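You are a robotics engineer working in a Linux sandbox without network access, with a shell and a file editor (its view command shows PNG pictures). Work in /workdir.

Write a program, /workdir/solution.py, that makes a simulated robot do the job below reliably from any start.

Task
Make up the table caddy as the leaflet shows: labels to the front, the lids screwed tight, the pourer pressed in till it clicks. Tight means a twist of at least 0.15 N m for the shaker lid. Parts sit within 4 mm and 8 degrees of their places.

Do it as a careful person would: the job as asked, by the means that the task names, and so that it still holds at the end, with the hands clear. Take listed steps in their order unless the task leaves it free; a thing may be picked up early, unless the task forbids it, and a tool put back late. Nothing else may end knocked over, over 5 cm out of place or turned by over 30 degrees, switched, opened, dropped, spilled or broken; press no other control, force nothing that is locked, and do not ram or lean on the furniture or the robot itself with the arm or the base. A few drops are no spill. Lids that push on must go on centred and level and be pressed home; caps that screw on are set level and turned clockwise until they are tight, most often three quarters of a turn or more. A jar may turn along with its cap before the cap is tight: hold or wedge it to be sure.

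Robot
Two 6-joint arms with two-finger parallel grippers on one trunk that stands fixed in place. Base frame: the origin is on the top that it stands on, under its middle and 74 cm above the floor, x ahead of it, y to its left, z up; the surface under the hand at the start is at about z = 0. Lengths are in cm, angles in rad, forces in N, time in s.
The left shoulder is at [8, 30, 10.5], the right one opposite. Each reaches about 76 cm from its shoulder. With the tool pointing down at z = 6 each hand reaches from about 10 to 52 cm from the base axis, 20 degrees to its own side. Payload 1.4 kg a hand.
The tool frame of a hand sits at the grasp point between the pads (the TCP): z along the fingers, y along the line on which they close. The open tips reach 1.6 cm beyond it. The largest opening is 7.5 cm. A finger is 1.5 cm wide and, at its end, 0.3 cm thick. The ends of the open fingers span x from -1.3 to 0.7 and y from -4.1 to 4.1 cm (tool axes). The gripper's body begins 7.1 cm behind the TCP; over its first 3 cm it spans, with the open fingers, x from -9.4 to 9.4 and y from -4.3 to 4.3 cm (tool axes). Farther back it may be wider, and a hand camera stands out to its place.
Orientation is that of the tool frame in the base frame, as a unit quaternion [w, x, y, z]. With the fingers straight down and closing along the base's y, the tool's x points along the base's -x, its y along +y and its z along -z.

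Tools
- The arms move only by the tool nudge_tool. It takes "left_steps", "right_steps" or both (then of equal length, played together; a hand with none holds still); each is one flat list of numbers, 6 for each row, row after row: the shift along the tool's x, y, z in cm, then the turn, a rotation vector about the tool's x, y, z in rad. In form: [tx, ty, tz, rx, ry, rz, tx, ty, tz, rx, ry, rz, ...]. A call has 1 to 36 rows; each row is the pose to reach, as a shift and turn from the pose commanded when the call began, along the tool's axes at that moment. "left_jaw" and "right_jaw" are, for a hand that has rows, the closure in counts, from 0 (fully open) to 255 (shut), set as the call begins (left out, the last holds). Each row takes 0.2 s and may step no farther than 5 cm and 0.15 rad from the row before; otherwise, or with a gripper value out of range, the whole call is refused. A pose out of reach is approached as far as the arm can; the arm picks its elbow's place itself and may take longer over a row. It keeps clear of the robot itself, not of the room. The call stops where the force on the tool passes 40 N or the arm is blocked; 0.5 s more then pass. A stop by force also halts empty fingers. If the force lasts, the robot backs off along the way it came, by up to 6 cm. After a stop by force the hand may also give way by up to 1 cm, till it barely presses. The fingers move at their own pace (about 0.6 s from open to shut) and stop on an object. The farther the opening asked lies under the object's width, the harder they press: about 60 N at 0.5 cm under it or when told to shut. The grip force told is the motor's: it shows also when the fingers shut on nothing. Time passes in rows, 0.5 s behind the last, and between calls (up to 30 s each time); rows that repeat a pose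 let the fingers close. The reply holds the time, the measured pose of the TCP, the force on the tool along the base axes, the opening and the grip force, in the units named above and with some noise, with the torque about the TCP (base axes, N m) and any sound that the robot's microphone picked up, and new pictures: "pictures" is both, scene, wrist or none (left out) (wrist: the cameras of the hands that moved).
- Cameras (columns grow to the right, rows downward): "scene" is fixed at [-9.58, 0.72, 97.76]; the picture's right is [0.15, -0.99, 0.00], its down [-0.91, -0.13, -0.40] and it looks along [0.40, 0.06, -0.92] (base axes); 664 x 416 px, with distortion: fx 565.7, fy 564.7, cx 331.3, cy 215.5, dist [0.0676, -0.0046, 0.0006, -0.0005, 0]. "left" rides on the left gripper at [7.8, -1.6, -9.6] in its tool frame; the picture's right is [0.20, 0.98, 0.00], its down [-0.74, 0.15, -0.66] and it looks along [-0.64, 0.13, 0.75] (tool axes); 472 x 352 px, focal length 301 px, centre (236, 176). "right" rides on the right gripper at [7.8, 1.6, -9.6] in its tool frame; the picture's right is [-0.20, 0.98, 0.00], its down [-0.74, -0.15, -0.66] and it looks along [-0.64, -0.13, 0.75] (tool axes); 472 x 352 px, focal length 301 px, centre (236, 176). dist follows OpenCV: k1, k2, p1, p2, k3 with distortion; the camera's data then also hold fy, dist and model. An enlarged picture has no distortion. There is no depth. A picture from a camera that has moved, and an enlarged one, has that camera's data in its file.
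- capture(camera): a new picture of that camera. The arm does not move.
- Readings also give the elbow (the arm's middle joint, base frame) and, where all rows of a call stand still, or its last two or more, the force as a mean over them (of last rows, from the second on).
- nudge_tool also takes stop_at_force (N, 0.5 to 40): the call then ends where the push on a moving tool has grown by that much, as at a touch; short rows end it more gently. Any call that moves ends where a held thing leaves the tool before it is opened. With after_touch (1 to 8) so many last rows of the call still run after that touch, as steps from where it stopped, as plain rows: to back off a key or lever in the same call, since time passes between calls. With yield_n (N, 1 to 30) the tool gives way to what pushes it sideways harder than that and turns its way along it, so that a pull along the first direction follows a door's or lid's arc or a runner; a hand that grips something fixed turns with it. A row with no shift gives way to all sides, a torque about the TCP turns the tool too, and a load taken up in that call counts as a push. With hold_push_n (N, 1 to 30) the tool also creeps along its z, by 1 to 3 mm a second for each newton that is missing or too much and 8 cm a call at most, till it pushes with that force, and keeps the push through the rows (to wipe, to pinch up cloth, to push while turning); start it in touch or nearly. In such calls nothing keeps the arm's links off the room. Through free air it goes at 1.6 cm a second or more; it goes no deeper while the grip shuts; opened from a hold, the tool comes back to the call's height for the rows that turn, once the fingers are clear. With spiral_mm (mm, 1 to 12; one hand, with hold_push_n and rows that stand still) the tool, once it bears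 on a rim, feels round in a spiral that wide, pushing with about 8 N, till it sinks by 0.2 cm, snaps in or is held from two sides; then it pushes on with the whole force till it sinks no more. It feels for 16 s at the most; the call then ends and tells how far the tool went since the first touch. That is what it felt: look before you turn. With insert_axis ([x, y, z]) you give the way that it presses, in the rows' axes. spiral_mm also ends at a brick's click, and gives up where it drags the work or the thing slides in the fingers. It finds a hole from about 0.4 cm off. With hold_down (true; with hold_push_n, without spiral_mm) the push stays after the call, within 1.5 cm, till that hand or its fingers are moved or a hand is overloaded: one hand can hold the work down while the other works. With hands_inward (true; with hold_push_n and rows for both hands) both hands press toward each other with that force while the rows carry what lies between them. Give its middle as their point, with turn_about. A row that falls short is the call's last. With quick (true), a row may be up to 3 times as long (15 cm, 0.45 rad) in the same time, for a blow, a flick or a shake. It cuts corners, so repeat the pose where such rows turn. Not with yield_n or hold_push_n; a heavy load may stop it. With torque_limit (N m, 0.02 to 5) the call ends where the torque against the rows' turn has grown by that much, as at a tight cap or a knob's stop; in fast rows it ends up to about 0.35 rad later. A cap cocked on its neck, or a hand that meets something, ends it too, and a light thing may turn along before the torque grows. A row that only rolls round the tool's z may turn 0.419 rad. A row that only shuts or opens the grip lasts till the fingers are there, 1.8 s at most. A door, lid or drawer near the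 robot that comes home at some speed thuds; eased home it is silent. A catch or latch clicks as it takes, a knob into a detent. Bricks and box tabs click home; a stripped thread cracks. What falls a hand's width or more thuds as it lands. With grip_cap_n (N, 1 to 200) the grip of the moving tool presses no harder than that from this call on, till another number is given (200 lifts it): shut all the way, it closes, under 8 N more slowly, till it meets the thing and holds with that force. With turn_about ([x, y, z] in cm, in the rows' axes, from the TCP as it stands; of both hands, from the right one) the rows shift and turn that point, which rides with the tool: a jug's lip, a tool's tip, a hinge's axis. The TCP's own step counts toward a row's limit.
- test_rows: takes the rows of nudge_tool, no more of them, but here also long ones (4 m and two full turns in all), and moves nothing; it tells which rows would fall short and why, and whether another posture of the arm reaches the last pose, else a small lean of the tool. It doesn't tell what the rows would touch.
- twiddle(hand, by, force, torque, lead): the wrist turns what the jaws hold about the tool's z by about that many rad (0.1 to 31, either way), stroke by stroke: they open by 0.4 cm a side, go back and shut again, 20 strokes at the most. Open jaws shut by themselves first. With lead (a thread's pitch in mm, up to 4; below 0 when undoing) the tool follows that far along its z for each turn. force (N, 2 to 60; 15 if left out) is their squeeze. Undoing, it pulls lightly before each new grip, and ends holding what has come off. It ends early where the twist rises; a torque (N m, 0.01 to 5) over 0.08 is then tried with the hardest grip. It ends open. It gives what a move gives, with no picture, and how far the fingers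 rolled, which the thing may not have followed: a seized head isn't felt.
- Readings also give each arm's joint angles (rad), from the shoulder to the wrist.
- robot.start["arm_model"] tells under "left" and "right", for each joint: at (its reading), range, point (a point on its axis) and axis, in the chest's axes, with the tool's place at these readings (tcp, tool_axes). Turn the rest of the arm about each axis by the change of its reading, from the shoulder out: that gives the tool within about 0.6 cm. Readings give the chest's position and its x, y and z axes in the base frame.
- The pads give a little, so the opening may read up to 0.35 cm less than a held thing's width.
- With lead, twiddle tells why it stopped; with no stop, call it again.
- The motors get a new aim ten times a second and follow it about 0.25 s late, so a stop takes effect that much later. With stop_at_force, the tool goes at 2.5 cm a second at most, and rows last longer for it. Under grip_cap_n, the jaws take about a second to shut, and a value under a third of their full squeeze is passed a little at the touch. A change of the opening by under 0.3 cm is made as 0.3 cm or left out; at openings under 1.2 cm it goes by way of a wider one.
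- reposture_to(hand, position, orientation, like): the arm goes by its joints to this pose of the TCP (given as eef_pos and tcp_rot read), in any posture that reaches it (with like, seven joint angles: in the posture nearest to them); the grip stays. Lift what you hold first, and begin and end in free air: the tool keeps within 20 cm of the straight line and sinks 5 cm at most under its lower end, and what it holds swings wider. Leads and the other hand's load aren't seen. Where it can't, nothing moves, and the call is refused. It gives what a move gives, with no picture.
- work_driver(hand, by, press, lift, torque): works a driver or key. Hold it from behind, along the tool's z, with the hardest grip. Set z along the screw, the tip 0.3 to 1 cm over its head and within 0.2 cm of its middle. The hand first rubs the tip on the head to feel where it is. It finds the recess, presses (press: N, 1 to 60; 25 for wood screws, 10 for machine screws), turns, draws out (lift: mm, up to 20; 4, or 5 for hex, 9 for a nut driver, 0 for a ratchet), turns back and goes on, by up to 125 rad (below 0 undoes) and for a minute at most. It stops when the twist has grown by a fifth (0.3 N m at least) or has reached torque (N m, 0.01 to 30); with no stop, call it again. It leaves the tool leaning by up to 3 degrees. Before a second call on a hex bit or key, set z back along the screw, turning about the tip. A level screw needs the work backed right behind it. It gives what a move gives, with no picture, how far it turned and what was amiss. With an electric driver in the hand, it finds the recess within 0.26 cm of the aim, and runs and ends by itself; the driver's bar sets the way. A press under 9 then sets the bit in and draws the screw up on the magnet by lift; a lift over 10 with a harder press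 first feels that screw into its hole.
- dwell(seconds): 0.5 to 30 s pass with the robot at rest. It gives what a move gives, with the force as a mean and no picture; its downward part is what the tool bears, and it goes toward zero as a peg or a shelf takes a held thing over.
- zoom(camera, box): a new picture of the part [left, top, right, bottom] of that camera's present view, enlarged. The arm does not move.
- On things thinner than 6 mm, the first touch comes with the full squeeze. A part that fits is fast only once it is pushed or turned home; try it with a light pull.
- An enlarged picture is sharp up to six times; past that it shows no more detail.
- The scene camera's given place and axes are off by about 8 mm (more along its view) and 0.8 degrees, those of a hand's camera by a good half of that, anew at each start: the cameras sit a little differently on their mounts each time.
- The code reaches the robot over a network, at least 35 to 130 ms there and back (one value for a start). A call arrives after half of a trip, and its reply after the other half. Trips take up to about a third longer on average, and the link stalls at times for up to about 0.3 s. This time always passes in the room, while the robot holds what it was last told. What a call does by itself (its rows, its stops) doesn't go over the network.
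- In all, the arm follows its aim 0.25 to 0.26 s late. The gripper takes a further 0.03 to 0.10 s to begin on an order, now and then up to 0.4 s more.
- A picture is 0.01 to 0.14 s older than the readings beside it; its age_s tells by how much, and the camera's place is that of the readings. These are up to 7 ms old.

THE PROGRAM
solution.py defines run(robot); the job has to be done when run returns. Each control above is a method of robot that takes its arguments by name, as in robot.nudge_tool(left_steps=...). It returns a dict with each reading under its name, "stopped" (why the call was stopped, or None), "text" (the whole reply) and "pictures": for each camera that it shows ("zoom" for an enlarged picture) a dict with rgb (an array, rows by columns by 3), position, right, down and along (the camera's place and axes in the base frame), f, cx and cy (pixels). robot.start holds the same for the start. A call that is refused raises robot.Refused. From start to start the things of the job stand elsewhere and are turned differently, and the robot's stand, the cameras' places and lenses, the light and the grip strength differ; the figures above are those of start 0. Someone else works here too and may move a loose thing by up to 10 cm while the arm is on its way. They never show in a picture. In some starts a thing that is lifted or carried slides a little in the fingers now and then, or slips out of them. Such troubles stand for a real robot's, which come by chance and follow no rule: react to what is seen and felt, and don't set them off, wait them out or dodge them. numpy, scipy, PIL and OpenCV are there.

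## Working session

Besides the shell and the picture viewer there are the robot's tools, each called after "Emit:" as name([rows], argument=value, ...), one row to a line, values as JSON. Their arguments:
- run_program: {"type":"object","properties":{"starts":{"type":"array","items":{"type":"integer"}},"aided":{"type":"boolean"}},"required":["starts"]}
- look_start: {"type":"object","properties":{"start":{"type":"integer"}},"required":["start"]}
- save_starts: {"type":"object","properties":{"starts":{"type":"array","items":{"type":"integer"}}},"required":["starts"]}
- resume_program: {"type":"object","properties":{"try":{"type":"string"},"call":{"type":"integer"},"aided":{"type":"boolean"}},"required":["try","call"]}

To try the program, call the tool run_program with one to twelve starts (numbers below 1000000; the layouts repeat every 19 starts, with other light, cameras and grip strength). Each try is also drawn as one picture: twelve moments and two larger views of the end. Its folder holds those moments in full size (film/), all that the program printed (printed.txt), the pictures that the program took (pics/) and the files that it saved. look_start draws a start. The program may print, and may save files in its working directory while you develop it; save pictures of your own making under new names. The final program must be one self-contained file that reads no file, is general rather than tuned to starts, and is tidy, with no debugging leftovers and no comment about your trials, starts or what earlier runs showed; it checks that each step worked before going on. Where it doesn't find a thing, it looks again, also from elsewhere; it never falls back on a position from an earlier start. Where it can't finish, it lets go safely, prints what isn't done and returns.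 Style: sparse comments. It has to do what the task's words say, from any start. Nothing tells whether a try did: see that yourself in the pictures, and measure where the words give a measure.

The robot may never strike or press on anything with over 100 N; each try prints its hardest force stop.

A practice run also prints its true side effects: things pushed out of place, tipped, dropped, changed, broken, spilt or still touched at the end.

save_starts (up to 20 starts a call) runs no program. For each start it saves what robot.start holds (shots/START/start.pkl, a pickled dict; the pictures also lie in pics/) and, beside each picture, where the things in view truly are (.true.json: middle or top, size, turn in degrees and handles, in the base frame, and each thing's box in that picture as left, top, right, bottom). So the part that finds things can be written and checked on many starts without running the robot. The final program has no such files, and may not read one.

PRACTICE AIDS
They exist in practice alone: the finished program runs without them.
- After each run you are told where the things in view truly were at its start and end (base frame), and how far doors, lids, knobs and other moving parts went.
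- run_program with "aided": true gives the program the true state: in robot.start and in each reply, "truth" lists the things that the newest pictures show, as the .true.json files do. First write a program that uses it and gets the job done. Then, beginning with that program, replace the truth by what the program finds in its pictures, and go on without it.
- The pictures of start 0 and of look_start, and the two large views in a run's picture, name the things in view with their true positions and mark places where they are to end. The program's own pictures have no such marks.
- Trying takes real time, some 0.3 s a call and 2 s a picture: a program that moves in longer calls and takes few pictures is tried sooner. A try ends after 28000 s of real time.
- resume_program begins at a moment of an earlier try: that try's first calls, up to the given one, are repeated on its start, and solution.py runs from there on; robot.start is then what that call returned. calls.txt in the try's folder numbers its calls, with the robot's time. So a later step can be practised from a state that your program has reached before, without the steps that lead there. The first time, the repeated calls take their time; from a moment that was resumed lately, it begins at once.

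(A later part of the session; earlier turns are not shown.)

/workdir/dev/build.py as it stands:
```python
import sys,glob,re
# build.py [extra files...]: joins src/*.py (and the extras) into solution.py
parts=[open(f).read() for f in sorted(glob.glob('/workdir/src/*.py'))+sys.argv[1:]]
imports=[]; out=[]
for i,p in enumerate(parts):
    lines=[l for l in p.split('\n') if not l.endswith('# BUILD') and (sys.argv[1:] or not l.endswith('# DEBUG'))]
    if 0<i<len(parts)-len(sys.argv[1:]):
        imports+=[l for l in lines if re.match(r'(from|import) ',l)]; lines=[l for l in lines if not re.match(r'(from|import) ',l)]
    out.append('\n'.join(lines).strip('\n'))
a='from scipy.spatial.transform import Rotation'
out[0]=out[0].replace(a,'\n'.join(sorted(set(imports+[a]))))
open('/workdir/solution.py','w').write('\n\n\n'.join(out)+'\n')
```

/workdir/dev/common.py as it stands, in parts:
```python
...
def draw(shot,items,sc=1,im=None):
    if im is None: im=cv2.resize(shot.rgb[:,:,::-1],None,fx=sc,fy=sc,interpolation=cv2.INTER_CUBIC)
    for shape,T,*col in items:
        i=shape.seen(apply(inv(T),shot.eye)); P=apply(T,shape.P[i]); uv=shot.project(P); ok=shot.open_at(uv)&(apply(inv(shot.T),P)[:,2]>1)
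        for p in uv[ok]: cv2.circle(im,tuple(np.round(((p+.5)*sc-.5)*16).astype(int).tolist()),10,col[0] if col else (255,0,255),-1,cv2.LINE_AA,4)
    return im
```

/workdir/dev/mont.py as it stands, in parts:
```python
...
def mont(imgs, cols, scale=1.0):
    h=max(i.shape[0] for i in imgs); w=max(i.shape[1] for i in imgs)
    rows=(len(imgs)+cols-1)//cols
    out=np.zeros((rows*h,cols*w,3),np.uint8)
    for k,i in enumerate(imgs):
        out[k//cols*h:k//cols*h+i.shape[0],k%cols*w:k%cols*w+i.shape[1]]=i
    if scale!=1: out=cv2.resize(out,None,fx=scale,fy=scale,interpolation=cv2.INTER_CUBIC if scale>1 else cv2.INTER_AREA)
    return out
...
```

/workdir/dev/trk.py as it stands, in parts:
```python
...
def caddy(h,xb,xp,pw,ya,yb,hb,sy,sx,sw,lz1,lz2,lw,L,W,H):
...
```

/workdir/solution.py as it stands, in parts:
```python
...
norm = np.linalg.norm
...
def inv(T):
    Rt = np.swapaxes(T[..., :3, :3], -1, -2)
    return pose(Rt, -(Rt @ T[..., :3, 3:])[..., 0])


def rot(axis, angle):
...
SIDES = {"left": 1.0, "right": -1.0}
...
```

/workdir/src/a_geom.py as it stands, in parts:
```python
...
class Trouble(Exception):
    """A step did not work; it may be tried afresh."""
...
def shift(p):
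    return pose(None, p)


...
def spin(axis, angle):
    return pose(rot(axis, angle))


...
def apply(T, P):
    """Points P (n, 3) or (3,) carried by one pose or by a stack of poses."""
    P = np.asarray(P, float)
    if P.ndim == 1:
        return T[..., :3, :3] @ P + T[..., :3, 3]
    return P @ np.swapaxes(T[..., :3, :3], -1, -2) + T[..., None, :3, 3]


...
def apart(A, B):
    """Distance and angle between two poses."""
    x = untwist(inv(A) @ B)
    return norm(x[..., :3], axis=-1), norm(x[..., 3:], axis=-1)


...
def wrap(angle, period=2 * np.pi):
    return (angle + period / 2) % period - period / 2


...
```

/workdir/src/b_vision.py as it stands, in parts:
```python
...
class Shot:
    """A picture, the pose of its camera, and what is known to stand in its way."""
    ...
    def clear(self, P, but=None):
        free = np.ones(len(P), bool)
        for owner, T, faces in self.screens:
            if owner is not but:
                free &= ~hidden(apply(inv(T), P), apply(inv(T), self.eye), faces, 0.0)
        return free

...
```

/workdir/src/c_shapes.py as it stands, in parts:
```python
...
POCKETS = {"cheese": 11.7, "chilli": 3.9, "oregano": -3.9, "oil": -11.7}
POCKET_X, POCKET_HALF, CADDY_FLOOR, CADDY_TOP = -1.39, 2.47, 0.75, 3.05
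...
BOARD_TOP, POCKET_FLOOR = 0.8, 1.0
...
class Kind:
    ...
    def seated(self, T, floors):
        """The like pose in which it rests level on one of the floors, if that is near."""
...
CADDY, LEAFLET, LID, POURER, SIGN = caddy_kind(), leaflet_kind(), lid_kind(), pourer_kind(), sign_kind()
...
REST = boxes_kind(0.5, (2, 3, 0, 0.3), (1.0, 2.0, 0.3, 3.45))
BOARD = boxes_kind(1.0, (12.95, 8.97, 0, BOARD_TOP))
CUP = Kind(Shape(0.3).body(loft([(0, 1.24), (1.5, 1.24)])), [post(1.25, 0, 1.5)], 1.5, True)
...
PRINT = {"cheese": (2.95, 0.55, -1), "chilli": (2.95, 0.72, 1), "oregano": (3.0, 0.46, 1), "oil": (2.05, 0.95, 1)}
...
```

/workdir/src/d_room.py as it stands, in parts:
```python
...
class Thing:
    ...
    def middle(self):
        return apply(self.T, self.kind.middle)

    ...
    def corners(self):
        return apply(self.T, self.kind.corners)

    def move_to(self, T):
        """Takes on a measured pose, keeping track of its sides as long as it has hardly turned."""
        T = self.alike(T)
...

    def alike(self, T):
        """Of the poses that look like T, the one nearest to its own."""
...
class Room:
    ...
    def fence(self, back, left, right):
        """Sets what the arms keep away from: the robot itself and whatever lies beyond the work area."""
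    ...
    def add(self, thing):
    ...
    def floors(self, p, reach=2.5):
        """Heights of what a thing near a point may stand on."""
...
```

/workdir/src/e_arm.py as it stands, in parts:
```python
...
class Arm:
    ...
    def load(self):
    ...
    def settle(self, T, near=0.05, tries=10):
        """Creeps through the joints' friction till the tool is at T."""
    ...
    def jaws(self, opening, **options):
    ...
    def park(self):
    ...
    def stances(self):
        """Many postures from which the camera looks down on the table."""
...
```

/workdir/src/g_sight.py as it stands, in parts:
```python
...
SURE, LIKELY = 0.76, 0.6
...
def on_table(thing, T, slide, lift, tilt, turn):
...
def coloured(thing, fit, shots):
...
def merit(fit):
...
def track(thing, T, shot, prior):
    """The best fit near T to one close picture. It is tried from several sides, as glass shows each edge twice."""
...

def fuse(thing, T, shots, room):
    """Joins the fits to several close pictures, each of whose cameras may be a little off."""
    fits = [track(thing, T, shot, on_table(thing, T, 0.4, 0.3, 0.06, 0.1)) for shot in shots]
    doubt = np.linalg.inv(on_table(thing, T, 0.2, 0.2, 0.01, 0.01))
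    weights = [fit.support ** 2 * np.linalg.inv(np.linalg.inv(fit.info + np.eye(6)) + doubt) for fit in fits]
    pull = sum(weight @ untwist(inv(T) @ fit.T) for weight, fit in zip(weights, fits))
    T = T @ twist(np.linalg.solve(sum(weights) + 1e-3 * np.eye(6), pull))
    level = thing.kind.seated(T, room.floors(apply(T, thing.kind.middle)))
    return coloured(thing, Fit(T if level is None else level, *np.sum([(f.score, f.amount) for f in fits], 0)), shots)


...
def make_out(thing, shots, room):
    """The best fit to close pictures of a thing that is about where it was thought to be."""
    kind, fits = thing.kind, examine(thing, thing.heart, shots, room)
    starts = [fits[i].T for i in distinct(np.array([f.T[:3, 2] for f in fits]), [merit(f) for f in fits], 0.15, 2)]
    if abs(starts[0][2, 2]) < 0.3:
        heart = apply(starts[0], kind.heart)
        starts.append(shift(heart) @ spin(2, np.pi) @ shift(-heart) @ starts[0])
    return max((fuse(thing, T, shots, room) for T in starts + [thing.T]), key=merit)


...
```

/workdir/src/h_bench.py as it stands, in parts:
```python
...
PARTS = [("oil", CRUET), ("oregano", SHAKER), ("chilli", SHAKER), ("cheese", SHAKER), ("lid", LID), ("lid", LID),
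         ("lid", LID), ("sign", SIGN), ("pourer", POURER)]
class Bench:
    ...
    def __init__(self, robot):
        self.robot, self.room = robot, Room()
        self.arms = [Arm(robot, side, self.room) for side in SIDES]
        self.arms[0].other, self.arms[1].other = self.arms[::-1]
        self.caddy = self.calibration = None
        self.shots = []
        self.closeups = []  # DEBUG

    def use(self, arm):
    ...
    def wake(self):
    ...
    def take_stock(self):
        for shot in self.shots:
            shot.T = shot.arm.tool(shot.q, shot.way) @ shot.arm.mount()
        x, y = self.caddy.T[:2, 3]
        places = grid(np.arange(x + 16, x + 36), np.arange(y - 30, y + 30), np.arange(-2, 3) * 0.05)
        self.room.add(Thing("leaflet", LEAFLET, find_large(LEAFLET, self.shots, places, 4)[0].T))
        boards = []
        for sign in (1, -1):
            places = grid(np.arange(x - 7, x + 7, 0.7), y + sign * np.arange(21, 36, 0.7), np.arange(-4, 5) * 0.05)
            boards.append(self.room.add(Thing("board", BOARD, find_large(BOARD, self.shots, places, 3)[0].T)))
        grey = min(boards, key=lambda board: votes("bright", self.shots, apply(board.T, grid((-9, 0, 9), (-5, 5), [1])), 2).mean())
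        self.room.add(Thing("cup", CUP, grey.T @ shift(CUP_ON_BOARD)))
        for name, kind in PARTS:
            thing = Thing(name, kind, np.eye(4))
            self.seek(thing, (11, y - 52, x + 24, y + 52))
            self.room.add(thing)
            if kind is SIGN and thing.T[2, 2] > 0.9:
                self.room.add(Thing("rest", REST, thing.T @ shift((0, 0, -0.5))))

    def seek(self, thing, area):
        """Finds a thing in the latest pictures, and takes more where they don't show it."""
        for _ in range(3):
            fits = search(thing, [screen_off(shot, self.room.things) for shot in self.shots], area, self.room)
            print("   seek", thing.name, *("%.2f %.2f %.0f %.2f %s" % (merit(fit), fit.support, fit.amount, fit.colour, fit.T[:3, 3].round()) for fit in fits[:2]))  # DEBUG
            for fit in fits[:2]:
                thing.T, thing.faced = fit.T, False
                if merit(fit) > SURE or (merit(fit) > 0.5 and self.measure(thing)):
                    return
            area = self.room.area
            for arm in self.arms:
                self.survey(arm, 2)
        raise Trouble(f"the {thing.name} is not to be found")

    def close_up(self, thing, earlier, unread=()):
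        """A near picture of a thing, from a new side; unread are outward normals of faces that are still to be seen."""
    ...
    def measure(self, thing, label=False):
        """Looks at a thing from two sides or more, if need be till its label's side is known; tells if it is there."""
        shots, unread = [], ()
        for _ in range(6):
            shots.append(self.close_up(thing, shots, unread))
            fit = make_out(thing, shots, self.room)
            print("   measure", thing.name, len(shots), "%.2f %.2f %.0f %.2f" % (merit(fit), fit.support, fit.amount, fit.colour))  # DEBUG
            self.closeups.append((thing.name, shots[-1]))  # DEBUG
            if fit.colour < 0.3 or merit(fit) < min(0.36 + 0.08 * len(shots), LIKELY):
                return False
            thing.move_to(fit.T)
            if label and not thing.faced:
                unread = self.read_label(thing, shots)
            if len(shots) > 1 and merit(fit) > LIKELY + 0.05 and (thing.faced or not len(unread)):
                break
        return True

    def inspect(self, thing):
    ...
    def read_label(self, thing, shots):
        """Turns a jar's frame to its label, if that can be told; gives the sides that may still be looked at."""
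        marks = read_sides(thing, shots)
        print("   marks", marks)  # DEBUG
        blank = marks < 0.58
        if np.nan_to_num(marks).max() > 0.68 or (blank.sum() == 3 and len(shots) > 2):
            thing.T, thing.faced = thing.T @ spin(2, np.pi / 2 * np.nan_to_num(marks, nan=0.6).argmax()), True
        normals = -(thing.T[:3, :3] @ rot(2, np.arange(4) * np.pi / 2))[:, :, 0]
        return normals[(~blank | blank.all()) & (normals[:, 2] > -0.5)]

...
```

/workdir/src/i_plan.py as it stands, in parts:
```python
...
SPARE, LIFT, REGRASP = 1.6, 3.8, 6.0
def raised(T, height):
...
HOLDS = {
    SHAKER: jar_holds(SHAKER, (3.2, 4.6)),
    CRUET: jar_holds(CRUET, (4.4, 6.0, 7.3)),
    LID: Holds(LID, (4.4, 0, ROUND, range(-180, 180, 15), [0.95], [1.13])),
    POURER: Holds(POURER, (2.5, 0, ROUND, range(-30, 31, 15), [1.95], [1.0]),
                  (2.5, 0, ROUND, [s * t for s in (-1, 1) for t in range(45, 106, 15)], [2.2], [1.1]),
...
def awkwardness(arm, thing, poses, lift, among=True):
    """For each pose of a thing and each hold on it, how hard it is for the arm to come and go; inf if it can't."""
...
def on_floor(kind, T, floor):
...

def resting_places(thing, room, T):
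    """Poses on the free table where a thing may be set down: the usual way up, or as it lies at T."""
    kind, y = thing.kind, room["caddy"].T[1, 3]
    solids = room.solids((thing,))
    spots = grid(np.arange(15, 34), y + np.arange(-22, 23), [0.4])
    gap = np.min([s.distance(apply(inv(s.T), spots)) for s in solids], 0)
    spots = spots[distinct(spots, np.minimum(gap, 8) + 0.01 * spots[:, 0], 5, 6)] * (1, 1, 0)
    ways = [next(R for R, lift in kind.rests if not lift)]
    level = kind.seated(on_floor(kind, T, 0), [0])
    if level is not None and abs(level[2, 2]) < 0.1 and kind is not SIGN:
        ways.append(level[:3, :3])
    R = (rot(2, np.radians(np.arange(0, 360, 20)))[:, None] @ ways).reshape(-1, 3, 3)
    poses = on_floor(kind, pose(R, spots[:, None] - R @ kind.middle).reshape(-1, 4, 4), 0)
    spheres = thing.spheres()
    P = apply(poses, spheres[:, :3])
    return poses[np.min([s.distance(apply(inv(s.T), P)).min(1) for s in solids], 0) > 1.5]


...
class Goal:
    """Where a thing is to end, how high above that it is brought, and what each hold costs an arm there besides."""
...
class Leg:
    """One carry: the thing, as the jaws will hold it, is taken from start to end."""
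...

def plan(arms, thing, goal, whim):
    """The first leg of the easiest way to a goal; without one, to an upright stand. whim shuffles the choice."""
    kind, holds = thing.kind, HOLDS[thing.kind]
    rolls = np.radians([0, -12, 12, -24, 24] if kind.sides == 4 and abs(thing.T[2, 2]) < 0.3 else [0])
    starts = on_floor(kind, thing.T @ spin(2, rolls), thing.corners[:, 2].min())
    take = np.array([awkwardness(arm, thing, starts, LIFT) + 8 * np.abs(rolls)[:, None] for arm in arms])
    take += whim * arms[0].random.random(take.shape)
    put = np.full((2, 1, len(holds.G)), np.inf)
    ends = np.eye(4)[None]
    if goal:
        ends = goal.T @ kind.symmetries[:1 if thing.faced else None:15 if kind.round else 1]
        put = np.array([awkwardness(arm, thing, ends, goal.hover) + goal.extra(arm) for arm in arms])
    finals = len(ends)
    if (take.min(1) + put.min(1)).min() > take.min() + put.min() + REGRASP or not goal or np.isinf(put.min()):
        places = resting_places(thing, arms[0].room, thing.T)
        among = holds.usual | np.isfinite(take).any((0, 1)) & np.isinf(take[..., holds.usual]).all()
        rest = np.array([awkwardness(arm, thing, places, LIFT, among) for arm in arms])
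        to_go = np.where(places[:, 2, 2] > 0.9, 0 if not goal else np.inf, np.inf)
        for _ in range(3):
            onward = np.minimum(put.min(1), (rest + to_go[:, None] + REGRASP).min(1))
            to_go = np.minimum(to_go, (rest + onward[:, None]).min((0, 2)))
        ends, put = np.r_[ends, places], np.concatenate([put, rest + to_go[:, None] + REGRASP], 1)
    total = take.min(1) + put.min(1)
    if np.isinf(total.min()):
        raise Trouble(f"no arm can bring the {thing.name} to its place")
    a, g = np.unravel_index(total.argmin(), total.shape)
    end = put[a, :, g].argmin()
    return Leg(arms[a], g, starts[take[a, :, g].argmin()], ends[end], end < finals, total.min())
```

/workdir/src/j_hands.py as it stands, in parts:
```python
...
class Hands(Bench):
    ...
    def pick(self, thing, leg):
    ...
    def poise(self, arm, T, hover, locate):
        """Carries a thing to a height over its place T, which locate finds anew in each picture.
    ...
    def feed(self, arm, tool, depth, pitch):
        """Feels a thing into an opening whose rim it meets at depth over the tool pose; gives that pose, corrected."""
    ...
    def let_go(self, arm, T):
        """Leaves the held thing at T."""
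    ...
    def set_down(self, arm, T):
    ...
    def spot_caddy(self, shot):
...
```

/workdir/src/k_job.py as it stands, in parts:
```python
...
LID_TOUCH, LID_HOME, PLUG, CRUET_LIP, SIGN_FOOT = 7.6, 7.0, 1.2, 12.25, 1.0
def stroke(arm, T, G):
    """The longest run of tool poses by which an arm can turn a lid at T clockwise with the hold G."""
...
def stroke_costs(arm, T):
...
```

```bash
cd /workdir && export OMP_NUM_THREADS=1 OPENBLAS_NUM_THREADS=1 && python - <<'E'
def sub(f,a,b):
    s=open(f).read(); assert a in s,(f,a); open(f,'w').write(s.replace(a,b,1))
f='src/i_plan.py'
s=open(f).read(); a=s.index('def plan(')
s=s[:a]+'''def plan(arms, thing, goal, whim):
    """The first leg of the easiest way to a goal; without one, to an upright stand. whim shuffles the choice."""
    kind, holds = thing.kind, HOLDS[thing.kind]
    rolls = np.radians([0, -12, 12, -24, 24] if kind.sides == 4 and abs(thing.T[2, 2]) < 0.3 else [0])
    starts = on_floor(kind, thing.T @ spin(2, rolls), thing.corners[:, 2].min())
    take = np.array([awkwardness(arm, thing, starts, LIFT) + 8 * np.abs(rolls)[:, None] for arm in arms])
    take += whim * arms[0].random.random(take.shape)
    finals, finish = np.zeros((0, 4, 4)), np.zeros((2, 0, len(holds.G)))
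    if goal:
        finals = goal.T @ kind.symmetries[:1 if thing.faced else None:15 if kind.round else 1]
        finish = np.array([awkwardness(arm, thing, finals, goal.hover) + goal.extra(arm) for arm in arms])
    ends, put, direct = finals, finish, finish.min(1, initial=np.inf)
    total = take.min(1) + direct
    for among in (holds.usual | np.isfinite(take).any((0, 1)), True):
        if total.min() < (np.inf if among is True else take.min() + min(direct.min(), 99) + REGRASP):
            break
        places = resting_places(thing, arms[0].room)
        rest = np.array([awkwardness(arm, thing, places, LIFT, among) for arm in arms])
        to_go = np.where((places[:, 2, 2] > 0.9) & (goal is None), 0, np.inf)
        for _ in range(3):
            onward = np.minimum(direct, (rest + to_go[:, None] + REGRASP).min(1, initial=np.inf))
            to_go = np.minimum(to_go, (rest + onward[:, None]).min((0, 2)))
        ends, put = np.r_[finals, places], np.concatenate([finish, rest + to_go[:, None] + REGRASP], 1)
        total = take.min(1) + put.min(1, initial=np.inf)
    if np.isinf(total.min()):
        raise Trouble(f"no arm can bring the {thing.name} to its place")
    a, g = np.unravel_index(total.argmin(), total.shape)
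    end = put[a, :, g].argmin()
    return Leg(arms[a], g, starts[take[a, :, g].argmin()], ends[end], end < len(finals), total.min())
'''
s=s.replace('def resting_places(thing, room, T):','def resting_places(thing, room):').replace('or as it lies at T.','or lying as it is.').replace('on_floor(kind, T, 0), [0])','on_floor(kind, thing.T, 0), [0])')
s=s.replace('''        ways.append(level[:3, :3])
''','''        on_edge = kind.sides == 4 and np.abs(level[2, :2]).min() > 0.5
        ways += list(level[:3, :3] @ rot(2, np.radians([0, -45, 45] if on_edge else [0])))
''')
open(f,'w').write(s)
sub('src/g_sight.py','''def fuse(thing, T, shots, room):''','''def fuse(thing, T, shots, floors=()):''')
sub('src/g_sight.py','''    level = thing.kind.seated(T, room.floors(apply(T, thing.kind.middle)))
    return coloured(thing, Fit''','''    level = thing.kind.seated(T, floors) if floors else None
    return coloured(thing, Fit''')
sub('src/g_sight.py','fuse(thing, T, shots, room) for T','fuse(thing, T, shots, room.floors(apply(T, kind.middle))) for T')
sub('src/h_bench.py','''                self.room.add(Thing("rest"''','''                thing.faced = True
                self.room.add(Thing("rest"''')
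s=open('src/h_bench.py').read()
s=s.replace('''            print("   seek", thing.name, *("%.2f %.2f %.0f %.2f %s" % (merit(fit), fit.support, fit.amount, fit.colour, fit.T[:3, 3].round()) for fit in fits[:2]))  # DEBUG''','''            say("   seek", thing.name, *("%.2f %.2f %.0f %.2f %s" % (merit(fit), fit.support, fit.amount, fit.colour, fit.T[:3, 3].round()) for fit in fits[:2]))  # DEBUG''')
s=s.replace('''            print("   measure", thing.name, len(shots), "%.2f %.2f %.0f %.2f" % (merit(fit), fit.support, fit.amount, fit.colour))  # DEBUG
            self.closeups.append((thing.name, shots[-1]))  # DEBUG
''','''            say("   measure", thing.name, len(shots), "%.2f %.2f %.0f %.2f" % (merit(fit), fit.support, fit.amount, fit.colour), shot=shots[-1], fits=[(thing, fit.T)])  # DEBUG
''').replace('print("   marks"','say("   marks"').replace('        self.closeups = []  # DEBUG\n','')
open('src/h_bench.py','w').write(s)
E
cat >> src/k_job.py <<'E'


class Job(Hands):
    """The leaflet's steps."""

    def fetch(self, thing, goal, whim):
        """Ends with a thing in a hand that can bring it to its goal."""
        for _ in range(5):
            self.inspect(thing)
            leg = plan(self.arms, thing, goal if thing.faced or thing.name not in PRINT else None, whim)
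            say(" leg", versus(thing), leg.arm.side, "tilt %.0f w%.1f cost %.1f" % (HOLDS[thing.kind].tilt[leg.hold], HOLDS[thing.kind].width[leg.hold], leg.cost), "final" if leg.final else leg.end[:3, 3])  # DEBUG
            self.pick(thing, leg)
            if leg.final:
                return leg
            self.set_down(leg.arm, leg.end)
        raise Trouble(f"the {thing.name} cannot be turned the right way")

    def gauge(self, thing):
        """Measures a thing that has been put in its place."""
        shots = []
        for _ in range(4):
            shots.append(self.close_up(thing, shots))
            fit = fuse(thing, thing.T, shots[-2:])
            say("   gauge %.2f" % merit(fit), shot=shots[-1], fits=[(thing, fit.T)])  # DEBUG
            if len(shots) > 1 and merit(fit) > LIKELY:
                return thing.move_to(fit.T)
        raise Trouble(f"the {thing.name} is not where it was put")

    def spot(self, thing, shot):
        fit = coloured(thing, track(thing, thing.T, shot, on_table(thing, thing.T, 0.15, 0.08, 0.008, 0.03)), [shot])
        say("   spot %.2f %.0f" % (merit(fit), fit.amount), fit.T[:3, 3] - thing.T[:3, 3], shot=shot, fits=[(thing, fit.T)])  # DEBUG
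        if merit(fit) < 0.45:
            raise Trouble(f"the {thing.name} is no longer where it was")
        return fit.T

    def pocket(self, jar, whim):
        place = shift((POCKET_X, POCKETS[jar.name], POCKET_FLOOR))
        if not sits(jar, self.caddy.T @ place, 1.0):
            goal = Goal(self.caddy.T @ place, 3.0)
            arm = self.fetch(jar, goal, whim).arm
            tool = self.poise(arm, goal.T, goal.hover, lambda shot: self.spot_caddy(shot) @ place)
            tool = self.feed(arm, tool, CADDY_TOP - POCKET_FLOOR, 0.12)
            for height in (0.7, 0.2, -0.2):
                arm.settle(raised(tool, height), 0, 1)
            say("   floor", arm=arm, T=tool)  # DEBUG
            if arm.tool()[2, 3] > tool[2, 3] + 0.35:
                raise Trouble(f"the {jar.name} sticks in its pocket")
            self.let_go(arm, goal.T)
        jar.faced = False
        self.inspect(jar)
        if not (jar.faced and sits(jar, self.caddy.T @ place)):
            raise Trouble(f"the {jar.name} does not sit right")

    def cap(self, jar, lid, whim):
        goal = Goal(raised(jar.T, LID_TOUCH), 1.2, lambda arm: stroke_costs(arm, raised(jar.T, LID_TOUCH)))
        arm = self.fetch(lid, goal, whim).arm
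        first = stroke(arm, goal.T, inv(arm.grip))[3] @ arm.grip
        tool = self.poise(arm, first, goal.hover, lambda shot: raised(self.spot(jar, shot), LID_TOUCH))
        arm.settle(raised(tool, 0.4), 0.04)
        for height in (0.0, -0.4):
            arm.settle(raised(tool, height), 0, 1)
            say("   seat", arm=arm, T=tool)  # DEBUG
        return arm, tool


def sits(thing, T, tolerance=0.33):
    far, turned = apart(thing.T, thing.alike(T) if thing.kind.round else T)
    return far < tolerance and turned < tolerance / 3
E
cat > dev/harness.py <<'E'
import pickle,time as _time,traceback,os
np.set_printoptions(precision=2,suppress=True,linewidth=200)
FULL={'cheese':'cheese shaker','chilli':'chilli shaker','oregano':'oregano shaker','oil':'oil cruet','lid':'shaker lid','pourer':'oil pourer','sign':'table number sign','rest':'sign rest','leaflet':'caddy leaflet','caddy':'table caddy','board':'parts board'}
KINDS=dict(PARTS,caddy=CADDY,leaflet=LEAFLET,board=BOARD,cup=CUP,rest=REST)
SHOTS=[]; LINES=[]; LOUD=globals().get('LOUD',1)
class Logged:
    def __init__(s,robot):
        s._r=robot; s.start=robot.start; s.Refused=robot.Refused; s.log=[('start',{},dict(robot.start))]; s.truth=[]; s._t(robot.start)
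    def _t(s,r):
        new=[t for t in r.get('truth') or [] if 'size' in t]
        s.truth=[o for o in s.truth if not any(t['name']==o['name'] and ('lid' not in t['name'] or norm(np.subtract(t['centre'],o['centre']))<3) for t in new)]+new
    def __getattr__(s,n):
        def f(**k):
            r=getattr(s._r,n)(**k); s._t(r); s.log.append((n,k,{a:b for a,b in r.items() if a!='pictures'}))
            odd=[l for l in r['text'].split('\n') if any(w in l.lower() for w in('sound','heard','click','thud','stopped','out of reach','crack'))]
            if odd: say('  !',' '.join(odd)[:200])
            return {a:b for a,b in r.items() if a!='truth'}
        return f
def versus(th):
    ts=[t for t in ROBOT.truth if th.name in FULL and t['name'].endswith(FULL[th.name])]
    tilt=np.degrees(np.arccos(np.clip(th.T[2,2],-1,1))); own='%s %s t%.0f y%.0f'%(th.name,th.middle.round(1),tilt,np.degrees(np.arctan2(th.T[1,0],th.T[0,0])))
    if not ts: return own
    t=min(ts,key=lambda t:norm(th.middle-t['centre'])); d=th.middle-t['centre']
    yaw=np.degrees(wrap(np.arctan2(th.T[1,0],th.T[0,0])-np.radians(t['yaw']+90),2*np.pi if th.faced else np.pi/2)) if t['tilt']<30 and not th.kind.round else 0
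    bad=norm(d[:2] if th.name in('board','caddy') else d)>.4 or abs(tilt-t['tilt'])>4 or abs(yaw)>4
    return '%s%s d%s t%.0f/%d y%.0f%s'%('BAD ' if bad else '',th.name,d.round(2),tilt,t['tilt'],yaw,' faced' if th.faced else '')
def strip(s): return dict(rgb=s.rgb,f=s.f,cx=s.c[0]+.5,cy=s.c[1]+.5,T=s.T,covered=s.covered,side=s.arm.side,tint=getattr(s.arm,'tint',None))
def say(*a,arm=None,T=None,shot=None,fits=()):
    a=list(a)
    if arm:
        r,h=arm.reply,arm.side; a+=['F',r[h+'_force'],'Mz',r[h+'_wrist_torque'][2],'op',r[h+'_opening']]
        if T is not None: a+=['err',arm.tool()[:3,3]-T[:3,3],'%.1f'%(57.3*apart(arm.tool(),T)[1])]
    if shot is not None:
        SHOTS.append((len(ROBOT.log)-1,a[0].strip(),strip(shot),[(t.name,T) for t,T in fits],list(ROBOT.truth))); a+=['#%d'%(len(SHOTS)-1)]
        if ROBOT.truth: a+=[versus(Thing(t.name,t.kind,T,t.faced)) for t,T in fits]
    line=' '.join(map(str,a)); LINES.append('%d %s'%(len(ROBOT.log)-1,line))
    if len(line)-len(line.lstrip())<=LOUD: print(LINES[-1])
def snap(b,tag):
    n=len(ROBOT.log)-1+globals().get('BASE',0)
    arms=[{k:getattr(a,k) for k in('errors','way','aim','seat','tint','margin','grip','hold','clasp')}|dict(held=a.held and b.room.things.index(a.held),lens=dict(rgb=a.lens.rgb,f=a.lens.f,cx=a.lens.c[0]+.5,cy=a.lens.c[1]+.5)) for a in b.arms]
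    pickle.dump(dict(n=n,arms=arms,things=[(t.name,t.T,t.faced) for t in b.room.things]),open(f'snap_{tag}.pkl','wb')); print('snap',tag,'call',n)
def restore(cls,robot,path):
    global BASE
    D=pickle.load(open(path,'rb')); BASE=D['n']
    pics={h:dict(d['lens'],right=[1,0,0],down=[0,1,0],along=[0,0,1],position=[0,0,0]) for h,d in zip(SIDES,D['arms'])}
    robot.start=dict(robot.start,pictures=pics); b=cls(robot)
    for n,T,f in D['things']: b.room.add(Thing(n,KINDS[n],T,f))
    b.caddy=b.room['caddy']; x,y=b.caddy.T[:2,3]; b.room.fence(x+36,y+63,y-76)
    for a,d in zip(b.arms,D['arms']):
        for k,v in d.items():
            if k not in('lens','held'): setattr(a,k,v)
        a.postures=a.stances(); a.held=d['held'] and b.room.things[d['held']]
    return b
_run=run
def run(robot):
    global ROBOT
    ROBOT=R=Logged(robot); t=_time.process_time()
    try: _run(R)
    except Exception: print(traceback.format_exc()[-1500:])
    finally:
        print('calls',len(R.log),'cpu %.0f'%(_time.process_time()-t)); pickle.dump(R.log,open('log.pkl','wb')); pickle.dump(SHOTS,open('shots.pkl','wb')); open('lines.txt','w').write('\n'.join(LINES)+'\n')
E
cat > dev/x4.py <<'E'
LOUD=3
def run(robot):
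    b=Job(robot); b.wake(); LINES.clear()
    for n in('cheese','chilli','oregano'): b.pocket(b.room[n],0)
    a=b.arms[0]; a.other.park(); a.park(); a.jaws(7); snap(b,'jars')
E
cat > dev/ov.py <<'E'
# ov.py RUN scale cols idx.. : overlays of said shots
from common import *
from h_bench import *
KINDS=dict(PARTS,caddy=CADDY,leaflet=LEAFLET,board=BOARD,cup=CUP,rest=REST)
S=pickle.load(open(f'runs/{sys.argv[1]}/shots.pkl','rb')); ims=[]
for k in sys.argv[4:]:
    n,tag,d,fits,_=S[int(k.rstrip('r'))]; s=Shot(d,d['T']); s.covered=d['covered']
    im=draw(s,[] if k.endswith('r') else [(KINDS[n].shape,T) for n,T in fits],float(sys.argv[2])); cv2.putText(im,k+' '+tag[:20],(5,20),0,.6,(255,0,0),2); ims.append(im)
cv2.imwrite('v/a.png',mont(ims,int(sys.argv[3]),1))
E
python dev/build.py dev/x4.py dev/harness.py && python -c "import solution"; python dev/pl.py 1 12 > v/j.txt & python dev/pl.py 1 18 > v/c.txt; wait; cat v/j.txt v/c.txt
```

```text
12 cheese: l-105/5(20.7) l-60/5(11.8) l0/5(0.9) 8s | chilli: l-15/5(1.1) | oregano: r15/5(7.8) l-15/5(1.1) 4s | lid: l0/4(3.4) 1s | lid: l0/4(4.0) 2s | lid: r-15/4(6.1) 2s | oil: r-105/5(15.8) r-75/5(3.5) 13s | pourer: r-15/2(3.0) 3s | sign: r-30/6(5.6)
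18 cheese: l-15/5(1.1) | chilli: l-15/5(1.1) | oregano: r-15/5(3.9) | lid: l0/4(3.3) 1s | lid: l0/4(3.6) 2s | lid: l-15/4(5.7) 2s | oil: r-120/5(17.6) l-60/5(4.5) 13s | pourer: r-90/2(19.3) r-90/2(4.5) 9s | sign: l-45/0(3.1)
```

Emit:
run_program(starts=[4], aided=true)

```text
start 4: the program ran to its end; ended at 463 s after 200 calls; force stops 0; side effects: none; picture: runs/013_start4/film.png
truly, at the start (base frame, cm): cheese shaker middle [41.0, 29.7, 4.9], turned 96.0 degrees; chilli shaker middle [34.8, 38.8, 4.9], turned 16.0 degrees; oregano shaker middle [36.4, -26.6, 4.9], turned 52.0 degrees; oil cruet middle [27.9, -13.6, 7.1], turned 173.0 degrees; table number sign middle [28.7, -20.9, 8.4], turned -94.0 degrees; shaker lid middle [26.0, 29.9, 1.7], turned 25.0 degrees; shaker lid middle [25.7, 40.2, 1.7], turned -90.0 degrees; shaker lid middle [19.8, -17.3, 1.7], turned -165.0 degrees; oil pourer middle [21.5, -24.9, 4.1], turned -94.0 degrees; white parts board middle [31.7, 36.0, 0.4], turned -90.0 degrees; sign rest middle [28.8, -20.8, 2.6], turned -94.0 degrees; grey parts board middle [29.3, -20.9, 1.1], turned -94.0 degrees; napkin middle [31.2, -47.1, 1.6], its own corners [[35.2, -50.3, 0.1], [30.0, -56.2, 1.6], [20.8, -44.1, 0.1], [41.0, -34.5, 0.1]], 34% lying open; table caddy middle [32.7, 8.0, 2.5], turned -90.0 degrees; caddy leaflet middle [55.9, 3.1, 13.3], turned -86.0 degrees
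truly, at the end (base frame, cm): oregano shaker middle [19.2, 6.9, 4.1], turned 150.0 degrees; oil cruet middle [27.9, -13.6, 7.1], turned 173.0 degrees; table number sign middle [28.7, -20.9, 8.4], turned -94.0 degrees; shaker lid middle [26.0, 29.9, 1.7], turned 25.0 degrees; shaker lid middle [25.7, 40.2, 1.7], turned -90.0 degrees; shaker lid middle [19.8, -17.3, 1.7], turned -165.0 degrees; oil pourer middle [21.5, -24.9, 4.1], turned -94.0 degrees; table caddy middle [32.7, 8.0, 2.5], turned -90.0 degrees; napkin middle [31.2, -47.1, 1.6], its own corners [[35.2, -50.3, 0.1], [30.0, -56.2, 1.6], [20.8, -44.1, 0.1], [41.0, -34.5, 0.1]], 34% lying open; white parts board middle [31.7, 36.0, 0.4], turned -90.0 degrees; sign rest middle [28.8, -20.8, 2.6], turned -94.0 degrees; grey parts board middle [29.3, -20.9, 1.1], turned -94.0 degrees; caddy leaflet middle [55.9, 3.1, 13.3], turned -86.0 degrees
F [0.6, 0.4, 2.7] Mz -0.05 op 4.56 err [-0.02  0.01  0.12] 0.2
159    measure chilli 1 0.76 0.63 123 0.77 #21 chilli d[-0.2  -0.01  0.  ] t0/0 y-0
159    marks [0.87  nan  nan  nan]
162    measure chilli 2 0.78 0.62 236 0.79 #22 chilli d[-0.16 -0.11  0.  ] t0/0 y0 faced
164    measure oregano 1 0.77 0.60 151 0.88 #23 oregano d[ 0.06 -0.17  0.  ] t0/0 y2
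164    marks [0.25  nan  nan  nan]
166    measure oregano 2 0.78 0.63 301 0.75 #24 oregano d[ 0.06 -0.01  0.  ] t0/0 y1
166    marks [0.26  nan 0.16 0.07]
168    measure oregano 3 0.79 0.63 450 0.74 #25 oregano d[ 0.05 -0.01  0.  ] t0/0 y0
168    marks [0.25 0.84 0.16 0.07]
168  leg oregano d[ 0.05 -0.01  0.  ] t0/0 y0 faced right tilt -30 w4.6 cost 8.4 [19.   6.9  0. ]
171    pregrasp 0.78 0.90 144 [0.09 0.07 0.04] #26 oregano d[0.17 0.03 0.04] t1/0 y0 faced
177    shut F [-0.9, -0.9, -0.2] Mz 0.01 op 4.56 err [-0.02  0.01 -0.02] 0.2
179    hold 0.75 0.93 83 [0.17 0.08 0.32 0.22 1.51 0.16] #27 BAD oregano d[ 0.35  0.08 -0.23] t3/1 y-0 faced
181    hold 0.64 0.59 84 [-0.    0.01  0.01  0.16 -0.87  0.05] #28 oregano d[-0.   -0.04 -0.13] t0/1 y-0 faced
181    poise F [-0.3, 0.1, -2.0] Mz -0.04 op 4.56 err [ 0.26 -0.26 -0.09] 0.7
186    hold 0.65 0.56 84 [ 0.    0.   -0.    0.12  0.04  0.05] #29 oregano d[ 0.01  0.01 -0.06] t1/1 y-0 faced
186    poise F [1.0, 2.4, 0.0] Mz 0.0 op 4.56 err [0.07 0.07 0.12] 0.2
188    down F [-1.0, -2.9, 1.4] Mz 0.0 op 4.56 err [ 0.02 -0.1  -0.03] 0.5
193    measure oregano 1 0.70 0.65 149 0.42 #30 oregano d[ 0.05 -0.07  0.  ] t0/0 y-0 faced
196    measure oregano 2 0.77 0.65 299 0.62 #31 BAD oregano d[ 0.08 -0.16  0.  ] t0/0 y-180 faced
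196  leg oregano d[ 0.08 -0.16  0.  ] t0/0 y0 faced left tilt -15 w4.6 cost 1.1 final
200    pregrasp 0.65 0.23 143 [0.06 0.09 0.15] #32 oregano d[ 0.14 -0.12  0.15] t1/0 y1 faced
Traceback (most recent call last):
  File "solution.py", line 1899, in run
    try: _run(R)
         ~~~~^^^
  File "solution.py", line 1838, in run
    for n in('cheese','chilli','oregano'): b.pocket(b.room[n],0)
                                           ~~~~~~~~^^^^^^^^^^^^^
  File "solution.py", line 1804, in pocket
    arm = self.fetch(jar, goal, whim).arm
          ~~~~~~~~~~^^^^^^^^^^^^^^^^^
  File "solution.py", line 1776, in fetch
    self.pick(thing, leg)
    ~~~~~~~~~^^^^^^^^^^^^
  File "solution.py", line 1650, in pick
    raise Trouble(f"the {thing.name} is no longer where it was")
<run_path>.Trouble: the oregano is no longer where it was

calls 201 cpu 79
```

```bash
cd /workdir && export OMP_NUM_THREADS=1 OPENBLAS_NUM_THREADS=1 && head -52 runs/013_start4/lines.txt | cut -c1-150; python dev/ov.py 013_start4 1.2 3 3 4 5 6 27 32
```

```text
73    measure cheese 1 0.77 0.62 150 0.82 #2 cheese d[-0.03  0.02  0.  ] t0/0 y-1
73    marks [nan nan nan 0.2]
75    measure cheese 2 0.77 0.64 298 0.65 #3 cheese d[0.01 0.08 0.  ] t0/0 y-1
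75    marks [ nan 0.79 0.17 0.2 ]
75  leg cheese d[0.01 0.08 0.  ] t0/0 y-1 faced left tilt 0 w4.6 cost 2.9 final
78    pregrasp 0.80 0.71 143 [ 0.09 -0.01  0.04] #4 cheese d[0.09 0.05 0.04] t0/0 y-0 faced
85    shut F [0.3, 0.0, -0.9] Mz 0.07 op 4.56 err [-0.1   0.04  0.06] 0.4
87    hold 0.70 0.62 105 [ 0.01  0.03 -0.02  0.06 -0.37 -0.03] #5 cheese d[0.03 0.08 0.06] t1/1 y-0 faced
90    hold 0.89 0.91 105 [-0.04 -0.01  0.04  0.48  0.63 -0.13] #6 cheese d[ 0.01 -0.17  0.19] t0/1 y0 faced
90    caddy 0.58 96 [-0.   -0.07  0.05  0.13 -0.22  0.19] #7 caddy d[ 0.05 -0.17 -0.17] t0/0 y0
90    poise F [1.4, -0.1, -2.4] Mz -0.05 op 4.56 err [ 0.04  0.27 -0.45] 0.6
95    hold 0.90 0.94 105 [ 0.    0.   -0.    0.06 -0.02  0.01] #8 cheese d[ 0.06 -0.24  0.17] t1/2 y0 faced
95    caddy 0.58 97 [ 0.03 -0.05  0.08  0.17 -0.11  0.2 ] #9 caddy d[ 0.08 -0.15 -0.15] t0/0 y0
95    poise F [-0.5, 0.9, -1.0] Mz -0.02 op 4.56 err [-0.08 -0.14  0.09] 0.4
105    over F [-0.3, -0.3, -1.8] Mz -0.02 op 4.56 err [ 0.05 -0.01 -0.  ] 0.1
106    feed F [2.1, -0.8, -0.7] Mz -0.02 op 4.56 err [ 0.09 -0.03  0.21] 0.4
107    feed F [-1.7, 0.4, -2.8] Mz 0.03 op 4.56 err [-0.07  0.07  0.  ] 0.3
108    feed F [1.7, -1.1, -0.8] Mz -0.01 op 4.56 err [0.06 0.03 0.08] 0.1
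111    floor F [0.2, 0.7, 3.8] Mz -0.04 op 4.56 err [ 0.01 -0.06  0.11] 0.3
115    measure cheese 1 0.74 0.63 125 0.70 #10 cheese d[0.08 0.02 0.  ] t0/0 y0
115    marks [0.8 nan nan nan]
117    measure cheese 2 0.77 0.62 241 0.75 #11 cheese d[ 0.02 -0.08  0.  ] t0/0 y0 faced
119    measure chilli 1 0.78 0.64 141 0.83 #12 chilli d[-0.12 -0.11  0.  ] t0/0 y1
119    marks [ nan  nan 0.22  nan]
121    measure chilli 2 0.81 0.67 292 0.70 #13 chilli d[-0.05 -0.06  0.  ] t0/0 y1
121    marks [ nan 0.28 0.19  nan]
123    measure chilli 3 0.82 0.65 432 0.75 #14 chilli d[-0.05 -0.06  0.  ] t0/0 y1
123    marks [ nan 0.28 0.19 0.87]
123  leg chilli d[-0.05 -0.06  0.  ] t0/0 y1 faced left tilt 0 w4.6 cost 1.4 final
126    pregrasp 0.81 0.76 149 [ 0.09 -0.09  0.1 ] #15 chilli d[ 0.03 -0.15  0.1 ] t0/0 y0 faced
131    shut F [0.3, 1.3, 1.8] Mz -0.03 op 4.56 err [ 0.01  0.   -0.05] 0.2
133    hold 0.80 0.68 104 [-0.    0.04 -0.1  -0.68  0.08  0.25] #16 chilli d[ 0.01 -0.17  0.17] t1/1 y0 faced
136    hold 0.79 0.71 103 [ 0.01 -0.02 -0.01 -0.13  0.03 -0.02] #17 chilli d[-0.03 -0.13  0.1 ] t1/1 y0 faced
136    caddy 0.72 244 [-0.04 -0.07  0.05  0.04 -0.23  0.03] #18 caddy d[ 0.01 -0.16 -0.17] t0/0 y0
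136    poise F [-1.5, 1.2, -1.6] Mz -0.01 op 4.56 err [-0.11  0.13 -0.33] 1.2
141    hold 0.77 0.71 104 [ 0.    0.   -0.01  0.08 -0.   -0.11] #19 chilli d[-0.09 -0.08  0.17] t0/1 y0 faced
141    caddy 0.71 248 [-0.09  0.05  0.06  0.1  -0.07  0.11] #20 caddy d[-0.03 -0.05 -0.17] t0/0 y0
141    poise F [-3.7, 0.5, -2.2] Mz 0.02 op 4.56 err [ 0.06 -0.1   0.19] 0.5
149    over F [0.3, -0.3, -1.6] Mz -0.01 op 4.56 err [ 0.01 -0.01  0.03] 0.0
150    feed F [-0.1, -0.2, -2.3] Mz 0.02 op 4.56 err [ 0.04 -0.06 -0.06] 0.2
151    feed F [1.8, -1.0, -0.8] Mz 0.03 op 4.56 err [ 0.02 -0.   -0.14] 0.0
152    feed F [-0.3, -0.4, -1.4] Mz -0.01 op 4.56 err [-0.05  0.02  0.02] 0.1
155    floor F [0.6, 0.4, 2.7] Mz -0.05 op 4.56 err [-0.02  0.01  0.12] 0.2
159    measure chilli 1 0.76 0.63 123 0.77 #21 chilli d[-0.2  -0.01  0.  ] t0/0 y-0
159    marks [0.87  nan  nan  nan]
162    measure chilli 2 0.78 0.62 236 0.79 #22 chilli d[-0.16 -0.11  0.  ] t0/0 y0 faced
164    measure oregano 1 0.77 0.60 151 0.88 #23 oregano d[ 0.06 -0.17  0.  ] t0/0 y2
164    marks [0.25  nan  nan  nan]
166    measure oregano 2 0.78 0.63 301 0.75 #24 oregano d[ 0.06 -0.01  0.  ] t0/0 y1
166    marks [0.26  nan 0.16 0.07]
168    measure oregano 3 0.79 0.63 450 0.74 #25 oregano d[ 0.05 -0.01  0.  ] t0/0 y0
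168    marks [0.25 0.84 0.16 0.07]
```

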